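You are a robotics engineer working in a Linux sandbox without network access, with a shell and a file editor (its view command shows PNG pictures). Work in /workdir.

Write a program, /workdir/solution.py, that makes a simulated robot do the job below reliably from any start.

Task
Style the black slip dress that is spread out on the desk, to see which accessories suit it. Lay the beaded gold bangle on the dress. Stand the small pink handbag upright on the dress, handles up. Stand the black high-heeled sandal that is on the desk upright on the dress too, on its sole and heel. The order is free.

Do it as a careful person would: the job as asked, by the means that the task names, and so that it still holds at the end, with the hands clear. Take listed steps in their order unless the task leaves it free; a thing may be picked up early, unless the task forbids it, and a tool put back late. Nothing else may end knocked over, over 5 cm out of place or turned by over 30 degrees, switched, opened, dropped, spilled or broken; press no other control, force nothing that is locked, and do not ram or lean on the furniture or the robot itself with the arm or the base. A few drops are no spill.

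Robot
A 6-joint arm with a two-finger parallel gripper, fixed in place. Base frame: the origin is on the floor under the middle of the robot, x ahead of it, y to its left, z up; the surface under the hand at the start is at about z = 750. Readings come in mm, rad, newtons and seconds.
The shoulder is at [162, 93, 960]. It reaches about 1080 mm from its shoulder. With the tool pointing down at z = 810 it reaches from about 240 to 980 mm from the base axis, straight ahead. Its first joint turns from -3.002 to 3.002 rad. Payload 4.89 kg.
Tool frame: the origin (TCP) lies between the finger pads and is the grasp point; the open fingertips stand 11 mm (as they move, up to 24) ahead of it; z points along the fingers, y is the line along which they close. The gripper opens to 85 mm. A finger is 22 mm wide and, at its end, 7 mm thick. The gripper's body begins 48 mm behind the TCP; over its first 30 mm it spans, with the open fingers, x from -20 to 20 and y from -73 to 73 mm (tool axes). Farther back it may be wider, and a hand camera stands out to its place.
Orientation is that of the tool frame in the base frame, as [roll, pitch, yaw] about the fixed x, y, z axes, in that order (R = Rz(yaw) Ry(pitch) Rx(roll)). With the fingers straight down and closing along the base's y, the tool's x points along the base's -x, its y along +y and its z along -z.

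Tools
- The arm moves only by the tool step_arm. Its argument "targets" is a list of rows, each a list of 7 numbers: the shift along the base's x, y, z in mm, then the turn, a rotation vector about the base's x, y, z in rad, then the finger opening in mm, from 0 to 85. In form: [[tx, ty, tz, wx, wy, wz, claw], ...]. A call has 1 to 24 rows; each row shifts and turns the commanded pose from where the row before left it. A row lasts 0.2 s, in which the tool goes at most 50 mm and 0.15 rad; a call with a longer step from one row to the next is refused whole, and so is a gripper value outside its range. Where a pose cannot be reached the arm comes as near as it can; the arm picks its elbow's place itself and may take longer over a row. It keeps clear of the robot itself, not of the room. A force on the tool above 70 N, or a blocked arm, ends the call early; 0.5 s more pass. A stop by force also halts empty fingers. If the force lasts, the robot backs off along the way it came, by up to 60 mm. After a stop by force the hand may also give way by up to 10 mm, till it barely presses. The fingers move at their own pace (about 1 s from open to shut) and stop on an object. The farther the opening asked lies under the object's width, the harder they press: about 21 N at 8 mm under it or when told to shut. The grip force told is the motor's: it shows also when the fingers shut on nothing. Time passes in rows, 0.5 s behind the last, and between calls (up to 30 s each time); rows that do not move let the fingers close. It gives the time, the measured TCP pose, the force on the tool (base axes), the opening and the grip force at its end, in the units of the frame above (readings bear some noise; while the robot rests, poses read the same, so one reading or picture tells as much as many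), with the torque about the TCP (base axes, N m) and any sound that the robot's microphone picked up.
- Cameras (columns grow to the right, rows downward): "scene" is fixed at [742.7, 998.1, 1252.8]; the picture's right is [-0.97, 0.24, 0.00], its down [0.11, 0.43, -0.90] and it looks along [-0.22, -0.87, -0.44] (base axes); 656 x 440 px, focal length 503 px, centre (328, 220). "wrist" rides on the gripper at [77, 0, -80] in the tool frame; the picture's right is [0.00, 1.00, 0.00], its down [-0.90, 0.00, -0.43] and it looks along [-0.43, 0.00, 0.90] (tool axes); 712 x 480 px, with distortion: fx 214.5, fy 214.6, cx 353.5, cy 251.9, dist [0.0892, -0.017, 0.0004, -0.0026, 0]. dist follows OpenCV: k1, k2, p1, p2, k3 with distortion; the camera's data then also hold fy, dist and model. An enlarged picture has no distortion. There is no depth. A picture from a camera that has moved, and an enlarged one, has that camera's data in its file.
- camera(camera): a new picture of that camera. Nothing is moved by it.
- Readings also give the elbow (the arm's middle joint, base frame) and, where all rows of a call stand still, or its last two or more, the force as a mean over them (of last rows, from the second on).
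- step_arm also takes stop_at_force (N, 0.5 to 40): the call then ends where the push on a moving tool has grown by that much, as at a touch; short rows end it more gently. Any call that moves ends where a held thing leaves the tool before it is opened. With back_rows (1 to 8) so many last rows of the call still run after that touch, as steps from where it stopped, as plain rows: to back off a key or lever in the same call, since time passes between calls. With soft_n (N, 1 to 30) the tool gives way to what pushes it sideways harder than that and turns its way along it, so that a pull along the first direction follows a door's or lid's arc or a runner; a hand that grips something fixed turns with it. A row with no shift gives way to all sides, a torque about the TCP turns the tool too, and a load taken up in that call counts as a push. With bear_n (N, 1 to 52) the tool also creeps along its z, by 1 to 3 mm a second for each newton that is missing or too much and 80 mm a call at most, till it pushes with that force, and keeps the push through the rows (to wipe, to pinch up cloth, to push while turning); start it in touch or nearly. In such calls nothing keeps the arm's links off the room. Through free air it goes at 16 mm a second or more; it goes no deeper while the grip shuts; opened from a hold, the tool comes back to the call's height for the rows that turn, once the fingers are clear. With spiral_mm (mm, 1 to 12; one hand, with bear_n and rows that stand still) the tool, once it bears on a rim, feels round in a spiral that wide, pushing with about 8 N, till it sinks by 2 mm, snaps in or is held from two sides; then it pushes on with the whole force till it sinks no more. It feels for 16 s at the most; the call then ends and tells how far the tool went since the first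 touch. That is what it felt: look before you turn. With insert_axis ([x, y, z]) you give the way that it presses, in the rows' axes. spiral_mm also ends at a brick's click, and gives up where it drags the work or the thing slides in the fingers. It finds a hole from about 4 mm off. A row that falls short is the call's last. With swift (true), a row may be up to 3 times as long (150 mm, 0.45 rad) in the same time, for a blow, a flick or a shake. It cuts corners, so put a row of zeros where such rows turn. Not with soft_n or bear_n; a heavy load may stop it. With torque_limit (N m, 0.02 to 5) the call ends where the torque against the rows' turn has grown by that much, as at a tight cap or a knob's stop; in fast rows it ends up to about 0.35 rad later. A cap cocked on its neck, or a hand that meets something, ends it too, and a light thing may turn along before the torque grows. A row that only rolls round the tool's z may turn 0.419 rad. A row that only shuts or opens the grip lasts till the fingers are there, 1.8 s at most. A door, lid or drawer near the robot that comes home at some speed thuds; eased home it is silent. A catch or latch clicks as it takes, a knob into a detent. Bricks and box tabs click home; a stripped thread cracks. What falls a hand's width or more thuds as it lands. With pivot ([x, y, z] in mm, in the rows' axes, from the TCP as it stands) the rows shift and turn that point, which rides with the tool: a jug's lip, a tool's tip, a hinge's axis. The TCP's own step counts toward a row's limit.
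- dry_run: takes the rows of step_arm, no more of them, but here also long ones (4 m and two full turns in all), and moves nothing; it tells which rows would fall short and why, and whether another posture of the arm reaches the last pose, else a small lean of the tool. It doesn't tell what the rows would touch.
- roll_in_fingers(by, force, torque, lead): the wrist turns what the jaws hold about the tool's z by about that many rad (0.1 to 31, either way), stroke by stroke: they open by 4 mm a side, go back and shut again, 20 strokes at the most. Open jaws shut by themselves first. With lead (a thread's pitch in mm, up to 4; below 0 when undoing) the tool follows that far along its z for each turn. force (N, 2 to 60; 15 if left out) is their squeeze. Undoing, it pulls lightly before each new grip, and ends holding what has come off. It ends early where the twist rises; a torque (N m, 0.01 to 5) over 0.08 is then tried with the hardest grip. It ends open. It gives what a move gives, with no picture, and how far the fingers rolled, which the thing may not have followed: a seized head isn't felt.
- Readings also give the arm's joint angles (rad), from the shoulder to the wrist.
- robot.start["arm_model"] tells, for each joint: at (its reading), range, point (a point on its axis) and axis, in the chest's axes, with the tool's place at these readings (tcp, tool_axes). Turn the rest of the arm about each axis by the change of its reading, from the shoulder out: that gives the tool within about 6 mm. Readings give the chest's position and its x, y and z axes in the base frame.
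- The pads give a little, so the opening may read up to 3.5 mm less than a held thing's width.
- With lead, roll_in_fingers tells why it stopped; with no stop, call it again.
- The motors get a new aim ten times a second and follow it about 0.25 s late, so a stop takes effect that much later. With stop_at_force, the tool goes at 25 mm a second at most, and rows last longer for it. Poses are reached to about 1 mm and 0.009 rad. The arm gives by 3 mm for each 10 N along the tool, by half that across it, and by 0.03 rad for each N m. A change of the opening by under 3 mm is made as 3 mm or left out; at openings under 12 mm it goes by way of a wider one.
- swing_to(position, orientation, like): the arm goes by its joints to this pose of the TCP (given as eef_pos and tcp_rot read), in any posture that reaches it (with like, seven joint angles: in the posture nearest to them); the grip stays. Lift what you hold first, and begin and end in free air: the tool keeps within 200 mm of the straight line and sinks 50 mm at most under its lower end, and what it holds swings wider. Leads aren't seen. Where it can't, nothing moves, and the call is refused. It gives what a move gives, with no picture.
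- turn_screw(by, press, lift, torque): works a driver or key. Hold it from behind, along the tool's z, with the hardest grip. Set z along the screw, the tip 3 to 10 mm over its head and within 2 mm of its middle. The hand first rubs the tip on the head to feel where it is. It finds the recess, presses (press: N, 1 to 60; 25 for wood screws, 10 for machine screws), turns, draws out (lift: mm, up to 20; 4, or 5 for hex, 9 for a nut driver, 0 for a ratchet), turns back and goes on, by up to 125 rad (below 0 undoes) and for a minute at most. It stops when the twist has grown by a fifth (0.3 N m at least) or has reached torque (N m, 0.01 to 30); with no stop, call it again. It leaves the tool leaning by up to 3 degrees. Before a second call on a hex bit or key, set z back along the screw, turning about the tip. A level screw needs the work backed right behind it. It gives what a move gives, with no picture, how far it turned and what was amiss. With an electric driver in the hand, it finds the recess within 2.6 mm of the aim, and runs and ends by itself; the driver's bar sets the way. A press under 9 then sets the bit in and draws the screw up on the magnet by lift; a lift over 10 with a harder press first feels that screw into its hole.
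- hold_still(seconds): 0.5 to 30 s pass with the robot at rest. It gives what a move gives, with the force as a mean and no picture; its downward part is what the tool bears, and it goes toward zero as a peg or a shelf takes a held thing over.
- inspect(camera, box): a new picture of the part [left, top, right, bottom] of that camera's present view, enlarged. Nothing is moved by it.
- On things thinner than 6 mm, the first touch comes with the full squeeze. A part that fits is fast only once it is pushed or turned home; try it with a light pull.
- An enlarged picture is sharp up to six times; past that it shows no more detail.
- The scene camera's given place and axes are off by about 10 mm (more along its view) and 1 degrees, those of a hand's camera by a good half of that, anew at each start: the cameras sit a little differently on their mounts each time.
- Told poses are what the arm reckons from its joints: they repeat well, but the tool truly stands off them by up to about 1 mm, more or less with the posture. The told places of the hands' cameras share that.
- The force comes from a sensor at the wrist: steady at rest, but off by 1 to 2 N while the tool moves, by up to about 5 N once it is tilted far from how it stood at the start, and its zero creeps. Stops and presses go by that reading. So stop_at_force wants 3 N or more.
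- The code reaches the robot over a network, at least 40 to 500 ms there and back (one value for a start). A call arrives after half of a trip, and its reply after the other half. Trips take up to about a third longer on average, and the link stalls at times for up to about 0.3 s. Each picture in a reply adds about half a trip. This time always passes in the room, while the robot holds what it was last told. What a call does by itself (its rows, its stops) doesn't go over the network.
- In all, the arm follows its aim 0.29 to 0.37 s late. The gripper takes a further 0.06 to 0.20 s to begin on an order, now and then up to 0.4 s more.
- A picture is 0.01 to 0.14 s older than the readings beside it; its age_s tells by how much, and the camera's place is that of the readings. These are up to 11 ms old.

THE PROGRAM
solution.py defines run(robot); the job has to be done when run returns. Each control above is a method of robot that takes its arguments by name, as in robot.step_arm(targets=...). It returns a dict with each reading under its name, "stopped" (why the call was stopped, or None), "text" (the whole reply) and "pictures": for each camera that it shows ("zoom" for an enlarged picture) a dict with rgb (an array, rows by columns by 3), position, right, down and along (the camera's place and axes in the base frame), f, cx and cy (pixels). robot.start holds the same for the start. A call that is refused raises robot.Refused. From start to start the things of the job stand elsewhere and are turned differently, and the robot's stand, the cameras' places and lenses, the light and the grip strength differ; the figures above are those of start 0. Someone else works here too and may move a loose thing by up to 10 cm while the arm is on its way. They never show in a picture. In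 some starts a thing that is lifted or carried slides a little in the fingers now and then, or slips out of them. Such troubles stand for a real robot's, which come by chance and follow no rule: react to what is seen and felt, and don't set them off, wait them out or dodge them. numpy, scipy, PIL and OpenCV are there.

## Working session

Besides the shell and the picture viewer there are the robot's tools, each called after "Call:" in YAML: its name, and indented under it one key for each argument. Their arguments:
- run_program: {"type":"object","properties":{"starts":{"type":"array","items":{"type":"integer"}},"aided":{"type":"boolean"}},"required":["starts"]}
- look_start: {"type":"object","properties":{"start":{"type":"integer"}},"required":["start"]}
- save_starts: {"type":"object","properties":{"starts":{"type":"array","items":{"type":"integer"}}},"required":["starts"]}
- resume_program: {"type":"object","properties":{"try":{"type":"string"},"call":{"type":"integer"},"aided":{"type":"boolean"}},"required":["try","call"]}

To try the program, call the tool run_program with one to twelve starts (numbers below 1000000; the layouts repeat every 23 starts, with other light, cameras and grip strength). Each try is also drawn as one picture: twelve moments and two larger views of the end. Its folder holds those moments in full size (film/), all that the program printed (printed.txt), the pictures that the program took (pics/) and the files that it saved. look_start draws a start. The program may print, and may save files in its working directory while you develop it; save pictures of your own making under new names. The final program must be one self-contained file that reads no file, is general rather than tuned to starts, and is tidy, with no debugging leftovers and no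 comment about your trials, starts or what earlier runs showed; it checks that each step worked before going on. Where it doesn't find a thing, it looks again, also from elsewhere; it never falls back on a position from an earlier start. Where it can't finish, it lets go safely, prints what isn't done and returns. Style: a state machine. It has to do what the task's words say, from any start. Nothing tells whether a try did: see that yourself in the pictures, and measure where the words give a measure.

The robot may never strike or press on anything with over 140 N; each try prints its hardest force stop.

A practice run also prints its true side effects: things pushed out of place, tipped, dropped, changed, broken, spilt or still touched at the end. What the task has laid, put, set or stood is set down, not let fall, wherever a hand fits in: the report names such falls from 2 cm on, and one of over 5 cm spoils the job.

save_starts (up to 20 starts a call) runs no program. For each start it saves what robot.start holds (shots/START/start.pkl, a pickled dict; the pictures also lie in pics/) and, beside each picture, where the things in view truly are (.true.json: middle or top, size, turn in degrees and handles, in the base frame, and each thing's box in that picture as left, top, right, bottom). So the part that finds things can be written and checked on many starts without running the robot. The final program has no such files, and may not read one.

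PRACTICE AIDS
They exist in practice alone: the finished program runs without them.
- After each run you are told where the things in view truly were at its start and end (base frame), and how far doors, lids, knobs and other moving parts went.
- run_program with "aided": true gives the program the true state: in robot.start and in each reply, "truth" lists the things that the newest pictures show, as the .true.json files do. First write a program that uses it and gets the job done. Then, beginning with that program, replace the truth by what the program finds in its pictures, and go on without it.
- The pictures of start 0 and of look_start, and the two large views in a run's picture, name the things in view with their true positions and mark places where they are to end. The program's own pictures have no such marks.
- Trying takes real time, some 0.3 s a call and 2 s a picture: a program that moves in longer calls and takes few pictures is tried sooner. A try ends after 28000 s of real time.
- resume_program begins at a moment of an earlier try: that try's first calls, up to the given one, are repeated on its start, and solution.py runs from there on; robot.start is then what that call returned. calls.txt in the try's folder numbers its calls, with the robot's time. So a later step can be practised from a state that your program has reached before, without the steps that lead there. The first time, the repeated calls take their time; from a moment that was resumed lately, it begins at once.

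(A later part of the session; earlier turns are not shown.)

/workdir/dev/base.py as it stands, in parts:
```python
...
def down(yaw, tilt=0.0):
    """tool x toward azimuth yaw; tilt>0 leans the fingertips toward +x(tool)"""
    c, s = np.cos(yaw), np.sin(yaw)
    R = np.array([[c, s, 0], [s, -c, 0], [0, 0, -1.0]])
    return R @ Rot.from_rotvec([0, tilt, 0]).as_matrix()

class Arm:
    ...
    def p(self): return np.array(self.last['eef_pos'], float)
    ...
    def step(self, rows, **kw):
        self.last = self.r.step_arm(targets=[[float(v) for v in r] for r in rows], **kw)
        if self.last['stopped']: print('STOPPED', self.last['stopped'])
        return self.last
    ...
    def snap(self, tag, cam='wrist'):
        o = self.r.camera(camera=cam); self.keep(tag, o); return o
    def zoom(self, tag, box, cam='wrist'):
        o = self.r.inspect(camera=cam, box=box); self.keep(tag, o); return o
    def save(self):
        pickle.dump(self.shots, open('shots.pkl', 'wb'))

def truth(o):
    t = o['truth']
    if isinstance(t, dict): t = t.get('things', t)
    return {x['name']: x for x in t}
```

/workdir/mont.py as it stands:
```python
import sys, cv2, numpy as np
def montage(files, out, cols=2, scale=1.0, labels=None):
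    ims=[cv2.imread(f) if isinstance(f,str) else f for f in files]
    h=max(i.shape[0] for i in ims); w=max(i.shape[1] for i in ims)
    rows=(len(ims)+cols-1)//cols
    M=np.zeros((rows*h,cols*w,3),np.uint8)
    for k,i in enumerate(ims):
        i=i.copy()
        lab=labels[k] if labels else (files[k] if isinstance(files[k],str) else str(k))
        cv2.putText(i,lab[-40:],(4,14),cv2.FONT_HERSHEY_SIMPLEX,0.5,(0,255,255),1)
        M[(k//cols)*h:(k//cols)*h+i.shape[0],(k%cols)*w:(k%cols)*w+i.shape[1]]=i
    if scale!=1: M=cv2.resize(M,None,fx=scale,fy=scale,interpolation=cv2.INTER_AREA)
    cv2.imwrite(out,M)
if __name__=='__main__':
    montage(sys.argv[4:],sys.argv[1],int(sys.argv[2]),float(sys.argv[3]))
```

Call:
run_program:
  starts: [5]
  aided: true

```text
start 5: the program ran to its end; ended at 15 s after 13 calls; force stops 0; side effects: none; picture: runs/002_start5/film.png
truly, at the start (base frame, mm): beaded bangle middle [556.0, 506.0, 755.0], turned -113.0 degrees; slip dress middle [955.0, 49.0, 752.0], its own corners (two of the hem, then the upper outer ends) [[725.0, -323.0, 751.0], [1184.0, -324.0, 751.0], [1063.0, 599.0, 751.0], [848.0, 599.0, 751.0]], the middle of its top edge [955.0, 399.0, 751.0], 100% lying open; small handbag middle [674.0, -374.0, 876.0], turned -1.0 degrees; black evening sandal middle [556.0, -117.0, 833.0], turned 127.0 degrees
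truly, at the end (base frame, mm): beaded bangle middle [556.0, 506.0, 755.0], turned -113.0 degrees; slip dress middle [955.0, 49.0, 752.0], its own corners (two of the hem, then the upper outer ends) [[725.0, -323.0, 751.0], [1184.0, -324.0, 751.0], [1063.0, 599.0, 751.0], [848.0, 599.0, 751.0]], the middle of its top edge [955.0, 399.0, 751.0], 100% lying open; small handbag middle [674.0, -374.0, 876.0], turned -1.0 degrees; black evening sandal middle [556.0, -117.0, 833.0], turned 127.0 degrees
 'neck': [955.0, 399.0, 751.0]}, {'name': 'small handbag', 'centre': [674.0, -374.0, 876.0], 'size': [78.0, 199.0, 252.0], 'yaw': -1.0, 'tilt': 0, 'foot_top_z': [750.0, 1002.0]}, {'name': 'black evening sandal', 'centre': [556.0, -117.0, 833.0], 'size': [79.0, 244.0, 167.0], 'yaw': 127.0, 'tilt': 0, 'foot_top_z': [750.0, 917.0]}]
time_s: 1.1
eef_pos: [441.1, -158.0, 1149.7]
tcp_rot: [-3.14, 0.0, 3.14]
force: [-0.2, 0.1, -0.3]
torque: [-0.01, -0.02, 0.0]
gripper_width: 85.2
grip_force: 0.1
joint angles: [-0.723, -0.243, 0.0, 1.765, 1.524, 1.573, -0.721]
elbow: [-12.1, 72.8, 1373.0]
joints allow a turn about the tool's z of: [3.665, -2.269]
chest position: [0.1, 0.1, 959.9]
chest axes: [[1.0, 0.0, 0.0], [0.0, 1.0, 0.0], [0.0, 0.0, 1.0]]
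dict_keys(['stopped', 'text', 'time_s', 'eef_pos', 'tcp_rot', 'force', 'torque', 'gripper_width', 'grip_force', 'joint angles', 'elbow', "joints allow a turn about the tool's z of", 'chest position', 'chest axes', 'truth', 'pictures'])
up t 1.1 p [441.1, -158.0, 1149.7] rot [-3.14, 0.0, 3.14] F [-0.2, 0.1, -0.3] T [-0.01, -0.02, 0.0] w 85.2 gf 0.1 q [-0.723, -0.243, 0.0, 1.765, 1.524, 1.573, -0.721] []
survey t 2.8 p [600.3, -300.4, 1150.4] rot [3.141, -0.004, 3.14] F [-0.1, 0.1, -0.2] T [-0.03, 0.0, 0.01] w 85.2 gf 0.1 q [-0.724, 0.269, 0.0, 1.244, 1.51, 1.573, -0.723] []
survey t 5.1 p [599.6, 0.2, 1150.2] rot [-3.138, 0.0, 3.14] F [-0.4, -0.4, -0.3] T [0.08, -0.07, 0.0] w 85.2 gf 0.1 q [-0.25, 0.073, 0.0, 1.478, 1.552, 1.573, -0.248] []
survey t 8.2 p [600.8, 298.4, 1149.9] rot [3.136, 0.0, -3.137] F [0.3, -0.7, -0.1] T [0.1, 0.06, 0.01] w 85.2 gf 0.1 q [0.284, 0.264, 0.0, 1.251, 1.517, 1.567, 0.279] []
taken
dict_keys(['stopped', 'text', 'taken', 'truth', 'pictures'])
2.09 times; it has an f, cx and cy of its own
{'position': array([ 523.8,  296.7, 1230.7]), 'right': array([-0.,  1.,  0.]), 'down': array([0.9, 0. , 0.4]), 'along': array([ 0.4,  0. , -0.9]), 'f': 449.1, 'cx': 349.4, 'cy': 380.8, 'age_s': 0.037, 'rgb': (481, 712, 3)}
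shut t 11.4 p [600.7, 299.7, 1149.8] rot [3.136, 0.0, -3.137] F [0.6, -0.1, -0.7] T [0.01, 0.09, 0.0] w 0.0 gf 18.7 q [0.286, 0.265, 0.0, 1.25, 1.517, 1.567, 0.281] []
40 t 13.0 p [600.7, 299.7, 1149.8] rot [3.136, 0.0, -3.137] F [0.5, 0.1, 0.0] T [-0.01, 0.07, 0.0] w 40.0 gf 0.0 q [0.286, 0.265, 0.0, 1.25, 1.517, 1.567, 0.281] []
85 t 14.6 p [600.7, 299.7, 1149.8] rot [3.136, 0.0, -3.137] F [0.6, -0.2, -0.3] T [0.04, 0.08, 0.0] w 85.2 gf 0.0 q [0.286, 0.265, 0.0, 1.25, 1.517, 1.567, 0.281] []
```

```bash
cd /workdir; ls -R runs/002_start5 | head -50; cat runs/002_start5/calls.txt | cut -c1-200; python3 mont.py v/a.png 2 1 runs/002_start5/pics/*.png
```

```text
runs/002_start5:
calls.txt
film
film.png
pics
printed.txt
shots.pkl
solution.py

runs/002_start5/film:
00_0s.png
01_0s.png
02_5s.png
03_5s.png
04_5s.png
05_5s.png
06_11s.png
07_11s.png
08_11s.png
09_11s.png
10_15s.png
11_15s.png

runs/002_start5/pics:
000_scene.json
000_scene.png
000_wrist.json
000_wrist.png
003_wrist.json
003_wrist.png
006_wrist.json
006_wrist.png
008_wrist.json
008_wrist.png
009_zoom.json
009_zoom.png
012_wrist.json
012_wrist.png
014_wrist.json
014_wrist.png
1 1.1 s step_arm
2 2.8 s step_arm
3 2.9 s camera
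4 5.1 s step_arm
5 5.2 s camera
6 8.2 s step_arm
7 8.3 s camera
8 8.4 s inspect
9 11.4 s step_arm
10 11.5 s camera
11 13.0 s step_arm
12 13.1 s camera
13 14.6 s step_arm
```

View /workdir/v/a.png

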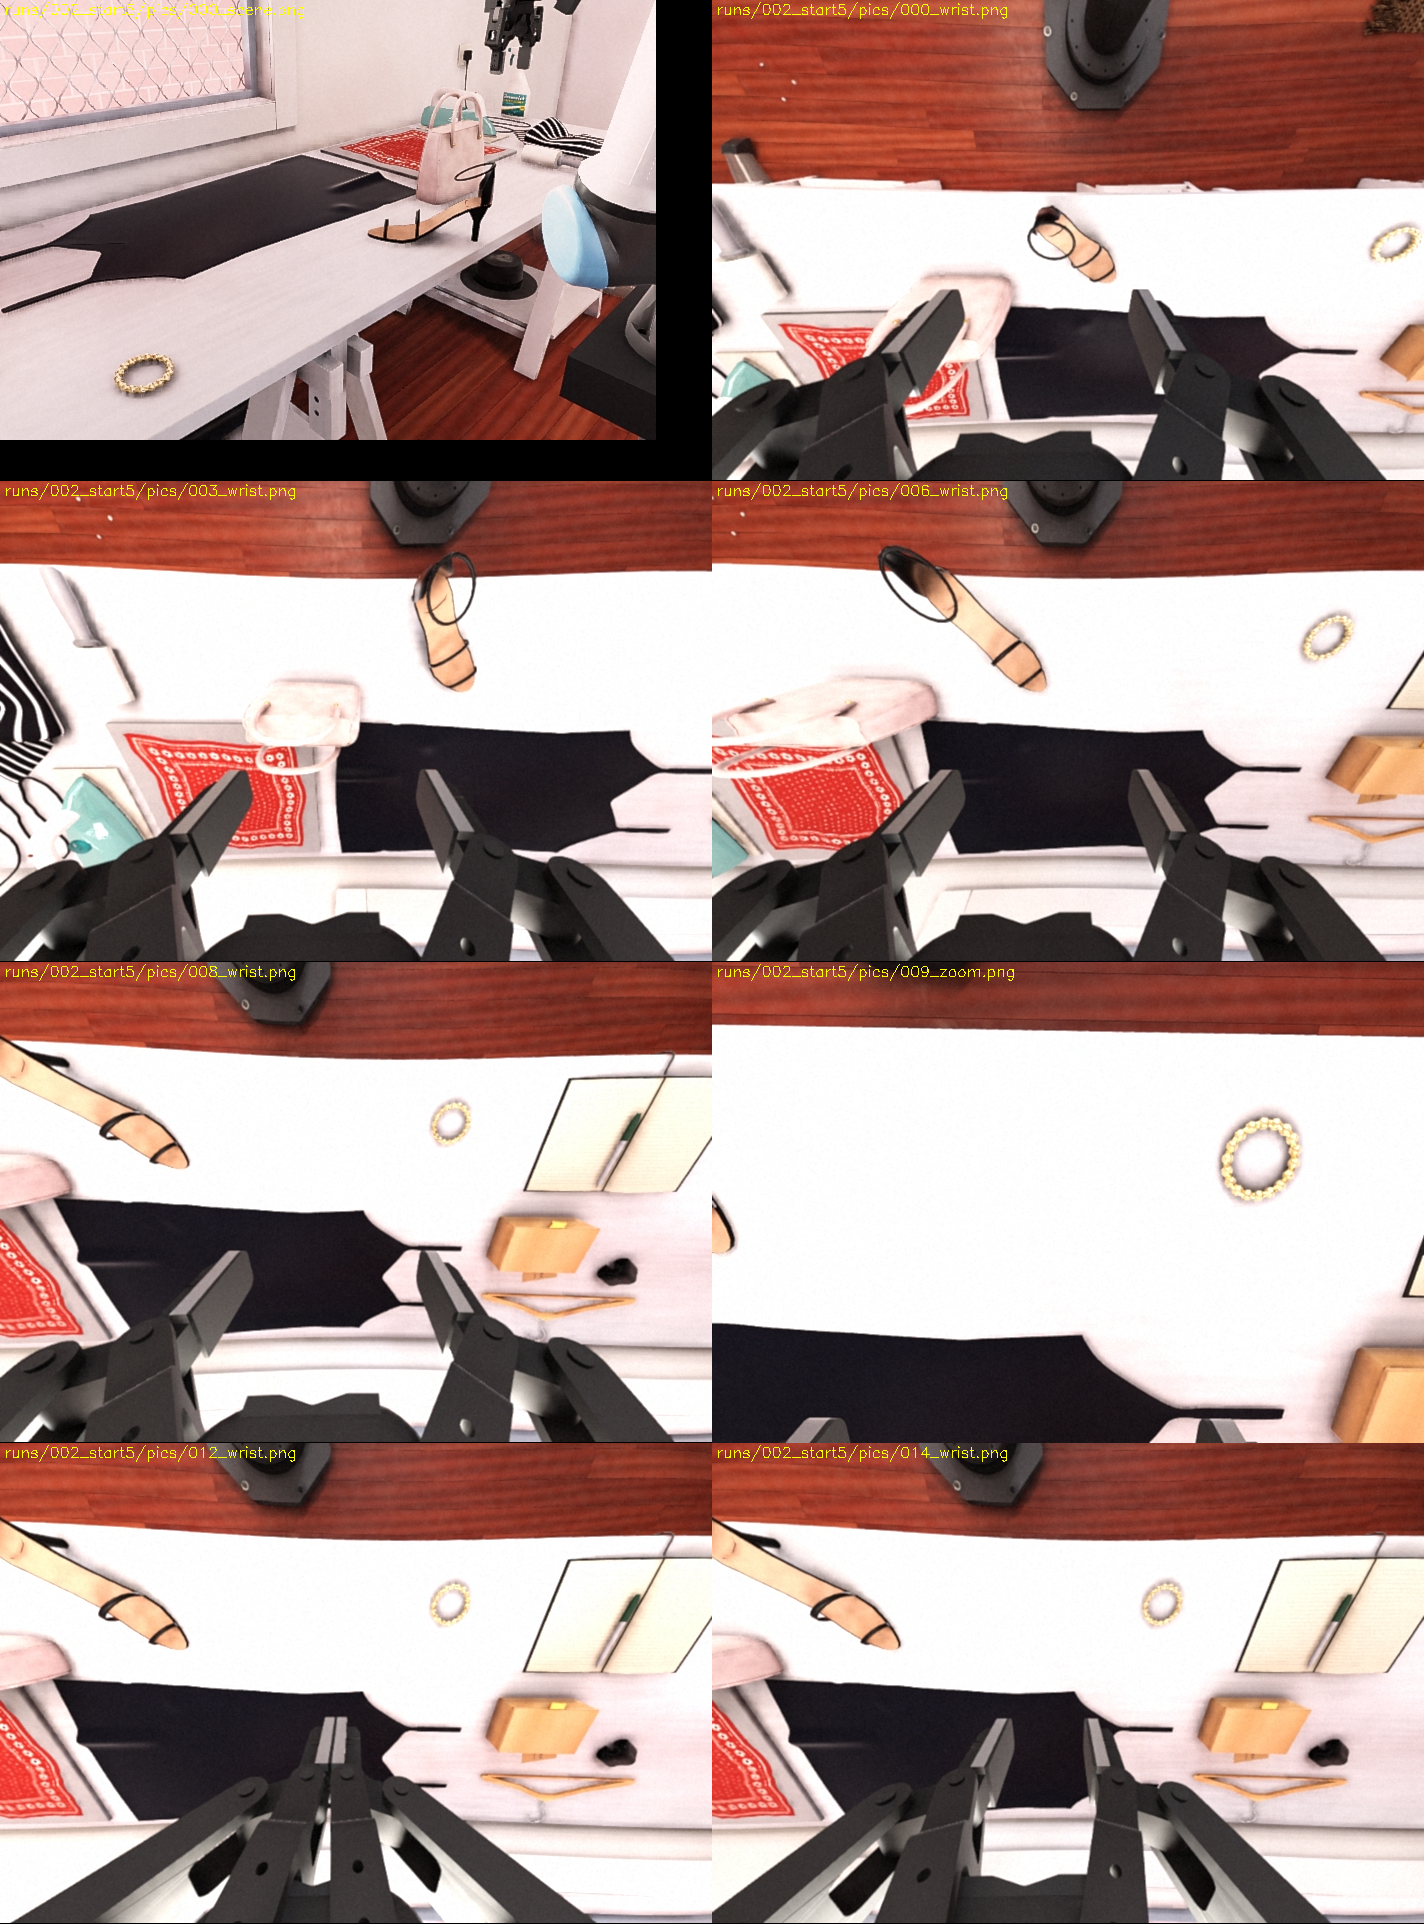

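```bash
cd /workdir; cat >> dev/base.py <<'E'

import cv2
def project(pic, P):
    d = np.asarray(P, float) - pic['position']
    z = d @ pic['along']; x = d @ pic['right'] / z; y = d @ pic['down'] / z
    if 'dist' in pic:
        k1, k2, p1, p2, k3 = pic['dist']
        r2 = x * x + y * y; g = 1 + r2 * (k1 + r2 * (k2 + r2 * k3))
        x, y = x * g + 2 * p1 * x * y + p2 * (r2 + 2 * x * x), y * g + p1 * (r2 + 2 * y * y) + 2 * p2 * x * y
    return np.stack([pic['f'] * x + pic['cx'], pic.get('fy', pic['f']) * y + pic['cy']], -1)
CAM = np.array([77., 0, -80])
def yaw_of(R): return np.arctan2(R[1, 1], R[0, 1]) + np.pi / 2
def go(a, p, yaw, tilt, **kw):
    """yaw is unwrapped: within (0, 2 pi)"""
    y0 = getattr(a, 'yaw', np.pi); t0 = getattr(a, 'tilt', 0.0); p0 = a.p; R0 = a.R
    n = int(max(1, np.ceil(np.linalg.norm(p - p0) / kw.pop('mm', 45)), np.ceil((abs(yaw - y0) + abs(tilt - t0)) / kw.pop('rad', 0.13))))
    rows = []
    for i in range(1, n + 1):
        R1 = down(y0 + (yaw - y0) * i / n, t0 + (tilt - t0) * i / n)
        w = Rot.from_matrix(R1 @ R0.T).as_rotvec()
        if np.linalg.norm(w) > 0.149: w *= 0.149 / np.linalg.norm(w)
        rows.append([*((p - p0) / n), *w, a.grip]); R0 = Rot.from_rotvec(w).as_matrix() @ R0
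    for i in range(0, n, 24):
        o = a.step(rows[i:i + 24], **kw)
        if o['stopped']: break
    a.yaw, a.tilt = yaw, tilt
    return o
E
cat dev/base.py > solution.py; cat >> solution.py <<'E'

def run(robot):
    a = Arm(robot)
    T = truth(robot.start)
    go(a, np.array([a.p[0], a.p[1], 1150]), np.pi, 0)
    for y in (-300, 0, 300):
        go(a, np.array([600, y, 1150]), np.pi, 0)
        a.snap(f'survey{y}')
    for name, dist, rad in (('black evening sandal', 430, 150), ('small handbag', 470, 170), ('beaded bangle', 400, 70)):
        c = np.array(T[name]['centre'])
        views = [(90, 0), (90, 50), (90, -50), (135, -45), (180, 0), (180, 50), (180, -25), (225, -45), (225, 50), (270, 0), (135, 50)]
        if 'bangle' in name: views = [(90, 0), (180, 0), (270, 0), (180, 30)]
        for yaw, tilt in views:
            R = down(np.radians(yaw), np.radians(tilt))
            d = dist
            while (c - d * R[:, 2] - R @ CAM)[2] < 1045 or (c - d * R[:, 2])[2] < 1080: d += 10
            go(a, c - d * R[:, 2] - R @ CAM, np.radians(yaw), np.radians(tilt))
            a.step([[0] * 6 + [85]])
            o = a.snap(f'{name}:{yaw}:{tilt}')
            pic = o['pictures']['wrist']
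            uv = project(pic, c); r = 214 * rad / d * 1.15
            a.zoom(f'{name}:{yaw}:{tilt}:z', [int(max(0, uv[0] - 1.48 * r)), int(max(0, uv[1] - r)), int(uv[0] + 1.48 * r), int(uv[1] + r)])
    a.save()
E
```

```text
(no output)
```

Call:
run_program:
  starts: [2,3]
  aided: true

```text
start 2: the program ran to its end; ended at 111 s after 113 calls; force stops 0; side effects: none; picture: runs/003_start2/film.png
truly, at the start (base frame, mm): beaded bangle middle [555.0, 237.0, 755.0], turned -100.0 degrees; slip dress middle [955.0, -1.0, 752.0], its own corners (two of the hem, then the upper outer ends) [[725.0, -373.0, 751.0], [1184.0, -374.0, 751.0], [1063.0, 549.0, 751.0], [848.0, 549.0, 751.0]], the middle of its top edge [955.0, 349.0, 751.0], 100% lying open; small handbag middle [612.0, -346.0, 876.0], turned -161.0 degrees; black evening sandal middle [595.0, 87.0, 833.0], turned -80.0 degrees
truly, at the end (base frame, mm): beaded bangle middle [555.0, 237.0, 755.0], turned -100.0 degrees; slip dress middle [955.0, -1.0, 752.0], its own corners (two of the hem, then the upper outer ends) [[725.0, -373.0, 751.0], [1184.0, -374.0, 751.0], [1063.0, 549.0, 751.0], [848.0, 549.0, 751.0]], the middle of its top edge [955.0, 349.0, 751.0], 100% lying open; small handbag middle [612.0, -346.0, 876.0], turned -161.0 degrees; black evening sandal middle [595.0, 87.0, 833.0], turned -80.0 degrees

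start 3: the program ran to its end; ended at 141 s after 113 calls; force stops 0; side effects: none; picture: runs/003_start3/film.png
truly, at the start (base frame, mm): beaded bangle middle [571.0, 423.0, 755.0], turned -52.0 degrees; slip dress middle [905.0, -1.0, 752.0], its own corners (two of the hem, then the upper outer ends) [[675.0, -373.0, 751.0], [1134.0, -374.0, 751.0], [1013.0, 549.0, 751.0], [798.0, 549.0, 751.0]], the middle of its top edge [905.0, 349.0, 751.0], 100% lying open; small handbag middle [538.0, -199.0, 876.0], turned -100.0 degrees; black evening sandal middle [577.0, 23.0, 833.0], turned -157.0 degrees
truly, at the end (base frame, mm): beaded bangle middle [571.0, 423.0, 755.0], turned -52.0 degrees; slip dress middle [905.0, -1.0, 752.0], its own corners (two of the hem, then the upper outer ends) [[675.0, -373.0, 751.0], [1134.0, -374.0, 751.0], [1013.0, 549.0, 751.0], [798.0, 549.0, 751.0]], the middle of its top edge [905.0, 349.0, 751.0], 100% lying open; small handbag middle [538.0, -199.0, 876.0], turned -100.0 degrees; black evening sandal middle [577.0, 23.0, 833.0], turned -157.0 degrees; jewellery box lid middle [769.0, 700.0, 804.0], turned to -0.0 degrees (shut 0.0, open 105.0); jewellery box middle [770.0, 700.0, 775.0], turned 0.0 degrees; open notebook middle [540.0, 725.0, 755.0], turned 0.0 degrees
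truly, parts that move: lint roller drum turns from 0 (shut) to 360 (open) degrees: 0 at the start, 0 to 0 on the way, 0 at the end; jewellery box lid turns from 0 (shut) to 105 (open) degrees: -0 at the start, -0 to -0 on the way, -0 at the end
```

```bash
cd /workdir; python3 - <<'E'
import pickle
from mont import montage
S=pickle.load(open('runs/003_start2/shots.pkl','rb'))
Z=[s for s in S if s['tag'].endswith(':z')]
montage([s['pictures']['zoom']['rgb'][...,::-1] for s in Z],'v/a.png',5,0.55,[s['tag'] for s in Z])
E
```

```text
(no output)
```

View /workdir/v/a.png

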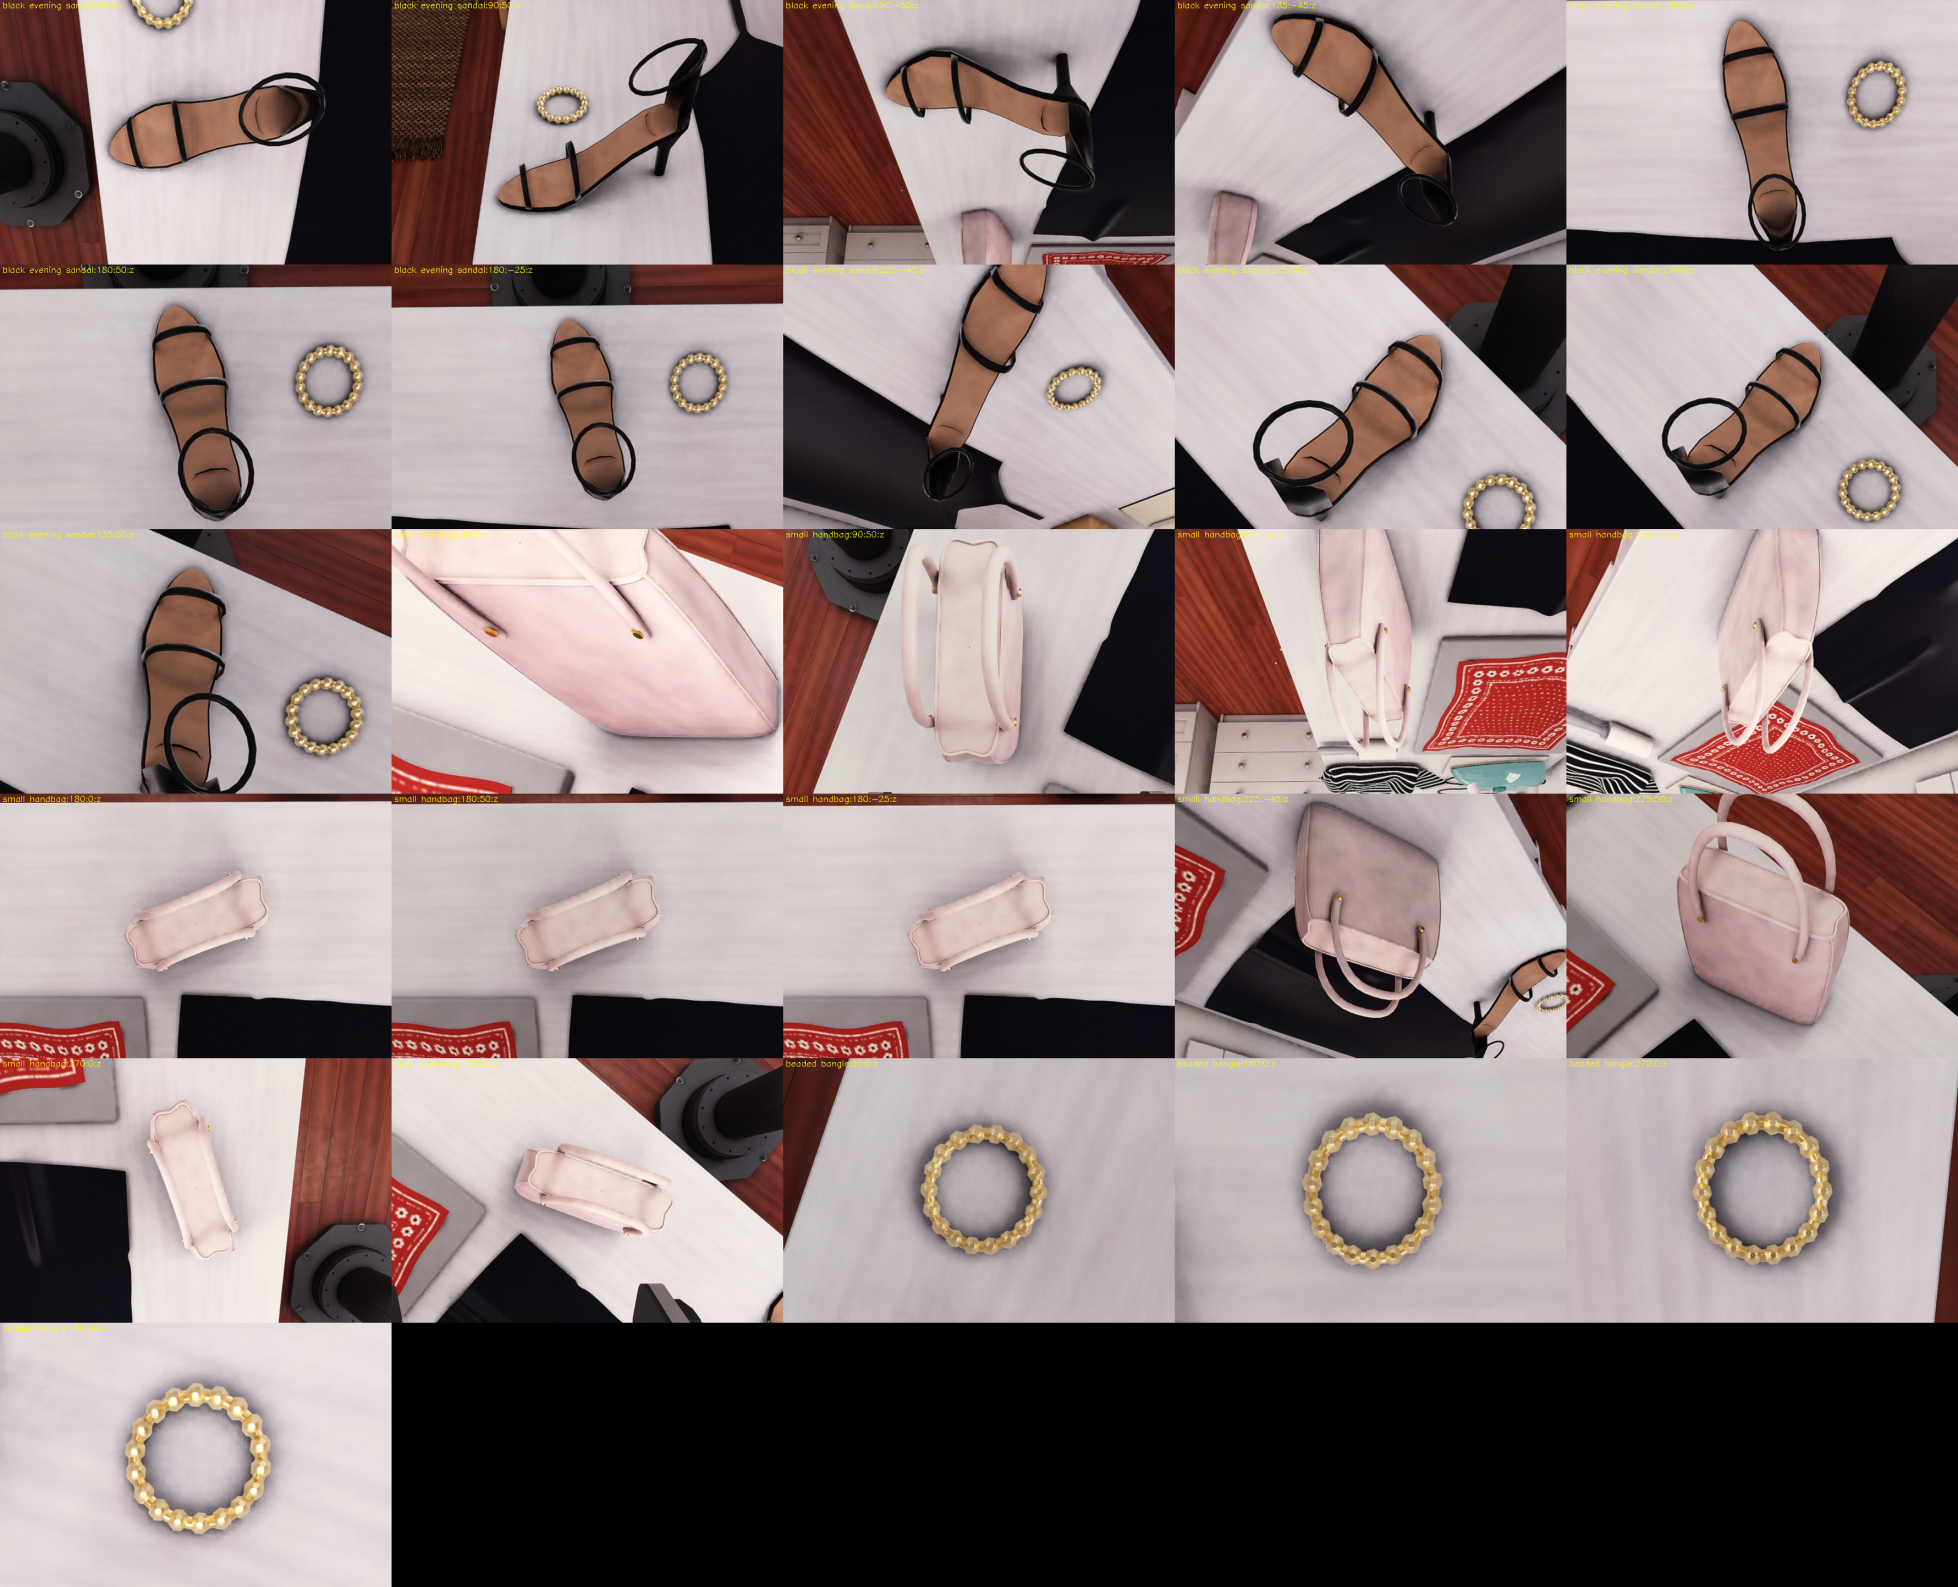

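```bash
cd /workdir; python3 - <<'E'
import pickle,sys,numpy as np
sys.path.insert(0,'dev')
from base import *
np.set_printoptions(precision=2,suppress=True)
for f in ['runs/003_start2','runs/003_start3']:
  S=pickle.load(open(f+'/shots.pkl','rb'))
  for s in S:
    if s['tag'].endswith(':z'): continue
    w=s['pictures']['wrist']
    print(s['tag'][-18:],s['p'],s['R'][:,2],round(np.degrees(np.arctan2(s['R'][1,0],s['R'][0,0]))),s['R'].T@(w['position']-s['p']),w['rgb'].mean().round())
  break
print(open('runs/003_start2/printed.txt').read()[:500])
E
```

```text
survey-300 [ 600.1 -300.2 1149.2] [-0. -0. -1.] -180 [ 75.92  -0.08 -80.4 ] 103.0
survey0 [ 600.     0.2 1150.3] [-0. -0. -1.] 180 [ 76.1   -0.53 -80.4 ] 113.0
survey300 [ 599.9  299.6 1150.4] [ 0.01  0.   -1.  ] -180 [ 76.04  -0.24 -80.53] 116.0
vening sandal:90:0 [ 594.4    9.9 1182.6] [ 0.01  0.   -1.  ] 90 [ 76.72   0.93 -80.59] 92.0
ening sandal:90:50 [ 595.2 -291.7 1050.9] [-0.    0.77 -0.64] 90 [ 77.48   1.04 -80.36] 93.0
ning sandal:90:-50 [ 595.6  306.1 1116.1] [ 0.   -0.77 -0.64] 90 [ 76.31   0.97 -80.66] 112.0
ing sandal:135:-45 [ 458.5  223.2 1135.1] [ 0.5  -0.5  -0.71] 135 [ 75.91   0.54 -80.02] 137.0
ening sandal:180:0 [ 671.2   86.7 1182.7] [ 0.  0. -1.] 180 [ 76.24  -0.23 -81.05] 117.0
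ning sandal:180:50 [ 778.2   86.9 1136.5] [-0.3  -0.   -0.95] 180 [ 76.29  -0.21 -80.83] 106.0
ing sandal:180:-25 [ 774.    86.6 1136.1] [-0.32 -0.   -0.95] 180 [ 76.28  -0.16 -80.77] 103.0
ing sandal:225:-45 [ 458.5  -49.6 1134.8] [ 0.51  0.45 -0.73] -139 [ 76.05  -0.56 -80.24] 119.0
ning sandal:225:50 [ 755.7  248.2 1072. ] [-0.3  -0.3  -0.91] -135 [ 76.56  -0.75 -80.94] 93.0
ening sandal:270:0 [ 754.2  247.4 1071.8] [-0.31 -0.3  -0.9 ] -135 [ 76.86  -0.87 -81.01] 93.0
ning sandal:135:50 [ 804.5   38.1 1060.2] [-0.37 -0.16 -0.91] -156 [ 76.43  -0.58 -80.88] 95.0
small handbag:90:0 [ 795.1   20.  1067.1] [-0.4  -0.14 -0.91] -160 [ 76.2   -0.11 -81.26] 102.0
mall handbag:90:50 [ 680.7 -421.6 1066.3] [-0.15  0.38 -0.91] 112 [ 76.9    0.67 -80.69] 92.0
all handbag:90:-50 [ 612.6  -96.2 1185.6] [-0.   -0.76 -0.64] 90 [ 76.08   0.62 -80.27] 139.0
ll handbag:135:-45 [ 455.5 -189.5 1205.7] [ 0.5  -0.5  -0.71] 135 [ 75.84   0.43 -79.87] 140.0
mall handbag:180:0 [ 689.  -346.  1265.5] [ 0.  0. -1.] -180 [ 76.02  -0.05 -80.78] 119.0
all handbag:180:50 [ 690.  -345.7 1263.6] [-0. -0. -1.] -180 [ 76.1   -0.07 -80.72] 117.0
ll handbag:180:-25 [ 688.7 -345.  1262.6] [-0.01 -0.   -1.  ] -180 [ 76.12  -0.21 -80.67] 125.0
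ll handbag:225:-45 [ 455.5 -502.1 1206.3] [ 0.5   0.5  -0.71] -135 [ 76.05  -0.56 -79.95] 119.0
all handbag:225:50 [ 797.3 -160.9 1088. ] [-0.41 -0.41 -0.82] -135 [ 76.99  -0.55 -80.72] 103.0
mall handbag:270:0 [ 611.4 -268.1 1266. ] [ 0.   -0.01 -1.  ] -90 [ 76.86  -0.77 -80.56] 105.0
all handbag:135:50 [ 702.9 -390.7 1189.9] [-0.24 -0.2  -0.95] -141 [ 76.34  -0.68 -80.74] 107.0
beaded bangle:90:0 [ 554.3  160.2 1075.6] [-0.1   0.17 -0.98] 112 [ 76.94   0.88 -80.94] 99.0
eaded bangle:180:0 [ 632.6  237.2 1075.5] [ 0. -0. -1.] -180 [ 75.9    0.06 -80.5 ] 115.0
eaded bangle:270:0 [ 555.4  313.7 1075.2] [ 0. -0. -1.] -90 [ 76.96  -0.68 -80.74] 109.0
aded bangle:180:30 [ 757.9  252.6 1052.3] [-0.38 -0.12 -0.92] -161 [ 76.39  -0.57 -80.86] 99.0
```

```bash
cd /workdir; cat > dev/calib.py <<'E'
import pickle,sys,numpy as np,cv2
sys.path.insert(0,'/workdir/dev')
from base import *
from scipy.optimize import least_squares
def norm_pts(pic,uv):
    K=np.array([[pic['f'],0,pic['cx']],[0,pic.get('fy',pic['f']),pic['cy']],[0,0,1]])
    d=np.array(pic['dist']) if 'dist' in pic else np.zeros(5)
    p=cv2.undistortPointsIter(np.asarray(uv,float).reshape(-1,1,2),K,d,None,None,(3,50,1e-9)).reshape(-1,2)
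    return np.c_[p,np.ones(len(p))]
def axes(pic):
    A=np.array([pic['right'],pic['down'],pic['along']]).T
    u,_,vt=np.linalg.svd(A); return u@vt
def fixed(pic,x):
    A=axes(pic); q=dict(pic)
    q['position']=pic['position']+A@x[:3]
    A2=A@Rot.from_rotvec(x[3:6]).as_matrix()
    q['right'],q['down'],q['along']=A2.T
    return q
def calibrate(S):
    pics=[s['pictures']['wrist'] for s in S if 'wrist' in s['pictures']]
    mx=np.max([p['rgb'].max(2) for p in pics],0)
    free=cv2.erode((mx>150).astype(np.uint8),np.ones((15,15)));free[290:]=0
    sift=cv2.SIFT_create(contrastThreshold=0.02)
    F=[]
    for p in pics:
        k,d=sift.detectAndCompute(cv2.resize(cv2.cvtColor(p['rgb'],cv2.COLOR_RGB2GRAY),None,fx=2,fy=2,interpolation=cv2.INTER_CUBIC),cv2.resize(free,None,fx=2,fy=2))
        uv=(np.array([q.pt for q in k])-0.25+0.5)/2-0.5
        F.append((norm_pts(p,uv),d))
    M=[]
    bf=cv2.BFMatcher()
    for i in range(len(pics)):
        for j in range(i):
            if np.linalg.norm(pics[i]['position']-pics[j]['position'])<60: continue
            m=[a for a,b in bf.knnMatch(F[i][1],F[j][1],2) if a.distance<0.7*b.distance]
            for a in m: M.append((i,j,*F[i][0][a.queryIdx],*F[j][0][a.trainIdx]))
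    M=np.array(M); I=M[:,0].astype(int);J=M[:,1].astype(int)
    A=np.array([axes(p) for p in pics]);C=np.array([p['position'] for p in pics])
    def res(x,k):
        c=C+A@x[:3];B=A@Rot.from_rotvec(x[3:6]).as_matrix()
        a=np.einsum('nij,nj->ni',B[I[k]],M[k,2:5]);b=np.einsum('nij,nj->ni',B[J[k]],M[k,5:8])
        a/=np.linalg.norm(a,axis=1)[:,None];b/=np.linalg.norm(b,axis=1)[:,None]
        t=c[I[k]]-c[J[k]];t/=np.linalg.norm(t,axis=1)[:,None]
        n1=np.cross(t,a);n2=np.cross(t,b)
        return 214*np.sum(n1*b,1)/np.sqrt((n1**2).sum(1)+(n2**2).sum(1))
    x=np.zeros(6);k=np.arange(len(M))
    for thr in (15,5,2):
        k=np.where(abs(res(x,np.arange(len(M))))<thr)[0]
        r=least_squares(res,x,args=(k,),loss='cauchy',f_scale=thr/4,x_scale=[1,1,1,.003,.003,.003]);x=r.x
    print(len(M),len(k),np.median(abs(res(x,k))),x[:3].round(2).tolist(),np.degrees(x[3:]).round(2).tolist())
    return x,mx
if __name__=='__main__':
    for f in sys.argv[1:]:
        S=pickle.load(open(f+'/shots.pkl','rb'))
        x,mx=calibrate(S); np.save(f+'/mount.npy',x); cv2.imwrite(f+'/mx.png',mx)
E
python3 dev/calib.py runs/003_start2 runs/003_start3; python3 - <<'E'
import cv2
from mont import montage
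montage([cv2.resize(cv2.imread(f'/workdir/runs/003_start{i}/mx.png')[260:480,150:560],None,fx=2,fy=2,interpolation=cv2.INTER_CUBIC) for i in (2,3)],'/workdir/v/a.png',1)
E
```

```text
13900 6417 0.1607670340741008 [1.42, 3.51, -2.46] [0.46, -0.22, 0.2]
13155 6220 0.12027863992512663 [-2.58, 0.27, 2.71] [-0.23, -0.42, -0.37]
```

View /workdir/v/a.png

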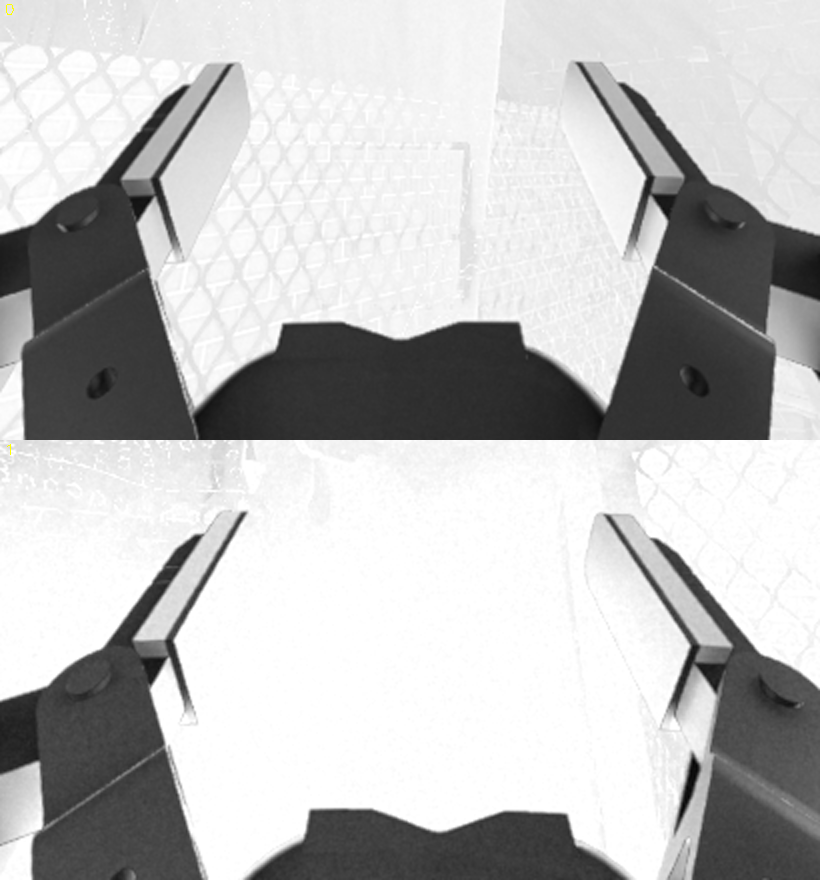

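```bash
cd /workdir; cat > dev/carve.py <<'E'
from calib import *
def views(name):
    out=[]
    for f in ('runs/003_start2','runs/003_start3'):
        S=pickle.load(open('/workdir/'+f+'/shots.pkl','rb'));x=np.load('/workdir/'+f+'/mount.npy')
        T={}
        for s in S:
            for t in s['truth']: T[t['name']]=t
        t=T[name];az=np.radians(t['yaw']-90)
        Ro=Rot.from_rotvec([0,0,az]).as_matrix();o=np.array([*t['centre'][:2],750.])
        for s in S:
            if s['tag'].startswith(name) and s['tag'].endswith(':z'):
                p=fixed(s['pictures']['zoom'],x)
                p['position']=Ro.T@(p['position']-o)
                for k in('right','down','along'):p[k]=Ro.T@p[k]
                p['tag']=f[-1]+s['tag'][len(name):]
                out.append(p)
    return out
if __name__=='__main__':
    V=views('black evening sandal')
    g=np.stack(np.meshgrid(np.arange(-130,130,1.),np.arange(-50,50,1.),np.arange(0,175,1.),indexing='ij'),-1).astype(np.float32)
    P=g.reshape(-1,3);cnt=np.zeros(len(P),np.uint8)
    for p in V:
        im=p['rgb'].astype(float);tan=(im[...,0]-im[...,2])/(im.sum(2)+1)
        bg=((im.min(2)>105)&(tan<0.06))
        idx=np.where(cnt<3)[0]
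        uv=np.round(project(p,P[idx])).astype(int);ok=(uv[:,0]>=0)&(uv[:,0]<im.shape[1])&(uv[:,1]>=0)&(uv[:,1]<im.shape[0])
        cnt[idx[ok]]+=bg[uv[ok,1],uv[ok,0]]
    occ=(cnt<3).reshape(g.shape[:3]);np.save('v/occ.npy',occ)
    import itertools
    def show(a,ox,oy):
        im=cv2.applyColorMap((np.clip(a,0,1)*255).astype(np.uint8),cv2.COLORMAP_JET);im[a==0]=255
        im=cv2.resize(im,None,fx=4,fy=4,interpolation=cv2.INTER_NEAREST)
        for x in range(-120,130,20): cv2.line(im,((x-ox)*4,0),((x-ox)*4,im.shape[0]),(150,150,150));cv2.putText(im,str(x),((x-ox)*4,12),0,0.4,(0,0,0))
        for y in range(-40,180,20): cv2.line(im,(0,(oy-y)*4),(im.shape[1],(oy-y)*4),(150,150,150));cv2.putText(im,str(y),(0,(oy-y)*4),0,0.4,(0,0,0))
        return im
    side=occ.sum(1).T[::-1]/70
    top=(occ*np.arange(175)).max(2).T[::-1]/175
    top2=(occ[:,:,:100]*np.arange(100)).max(2).T[::-1]/100
    cv2.imwrite('v/a.png',np.vstack([show(side,-130,174),show(top,-130,49),show(top2,-130,49)]))
E
PYTHONPATH=dev python3 dev/carve.py
```

```text
Traceback (most recent call last):
  File "/workdir/dev/carve.py", line 1, in <module>
    from calib import *
  File "/workdir/dev/calib.py", line 1, in <module>
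    import pickle,sys,numpy as np,cv2
ModuleNotFoundError: No module named 'cv2'
```

View /workdir/v/a.png

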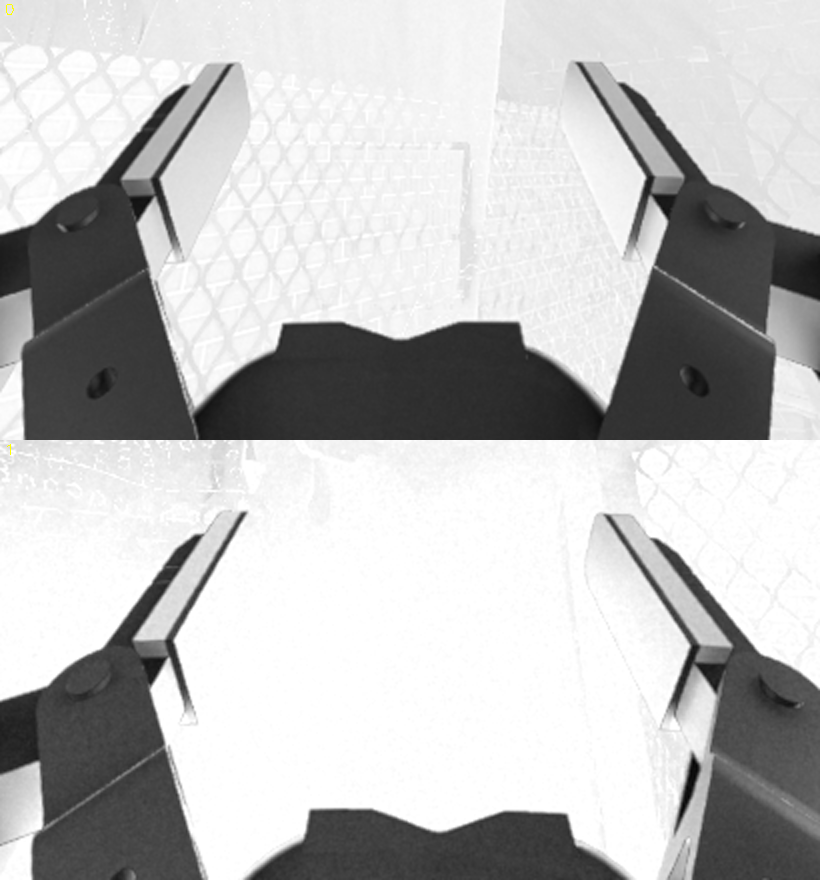

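```bash
cd /workdir; python3 dev/carve.py
```

```text
(no output)
```

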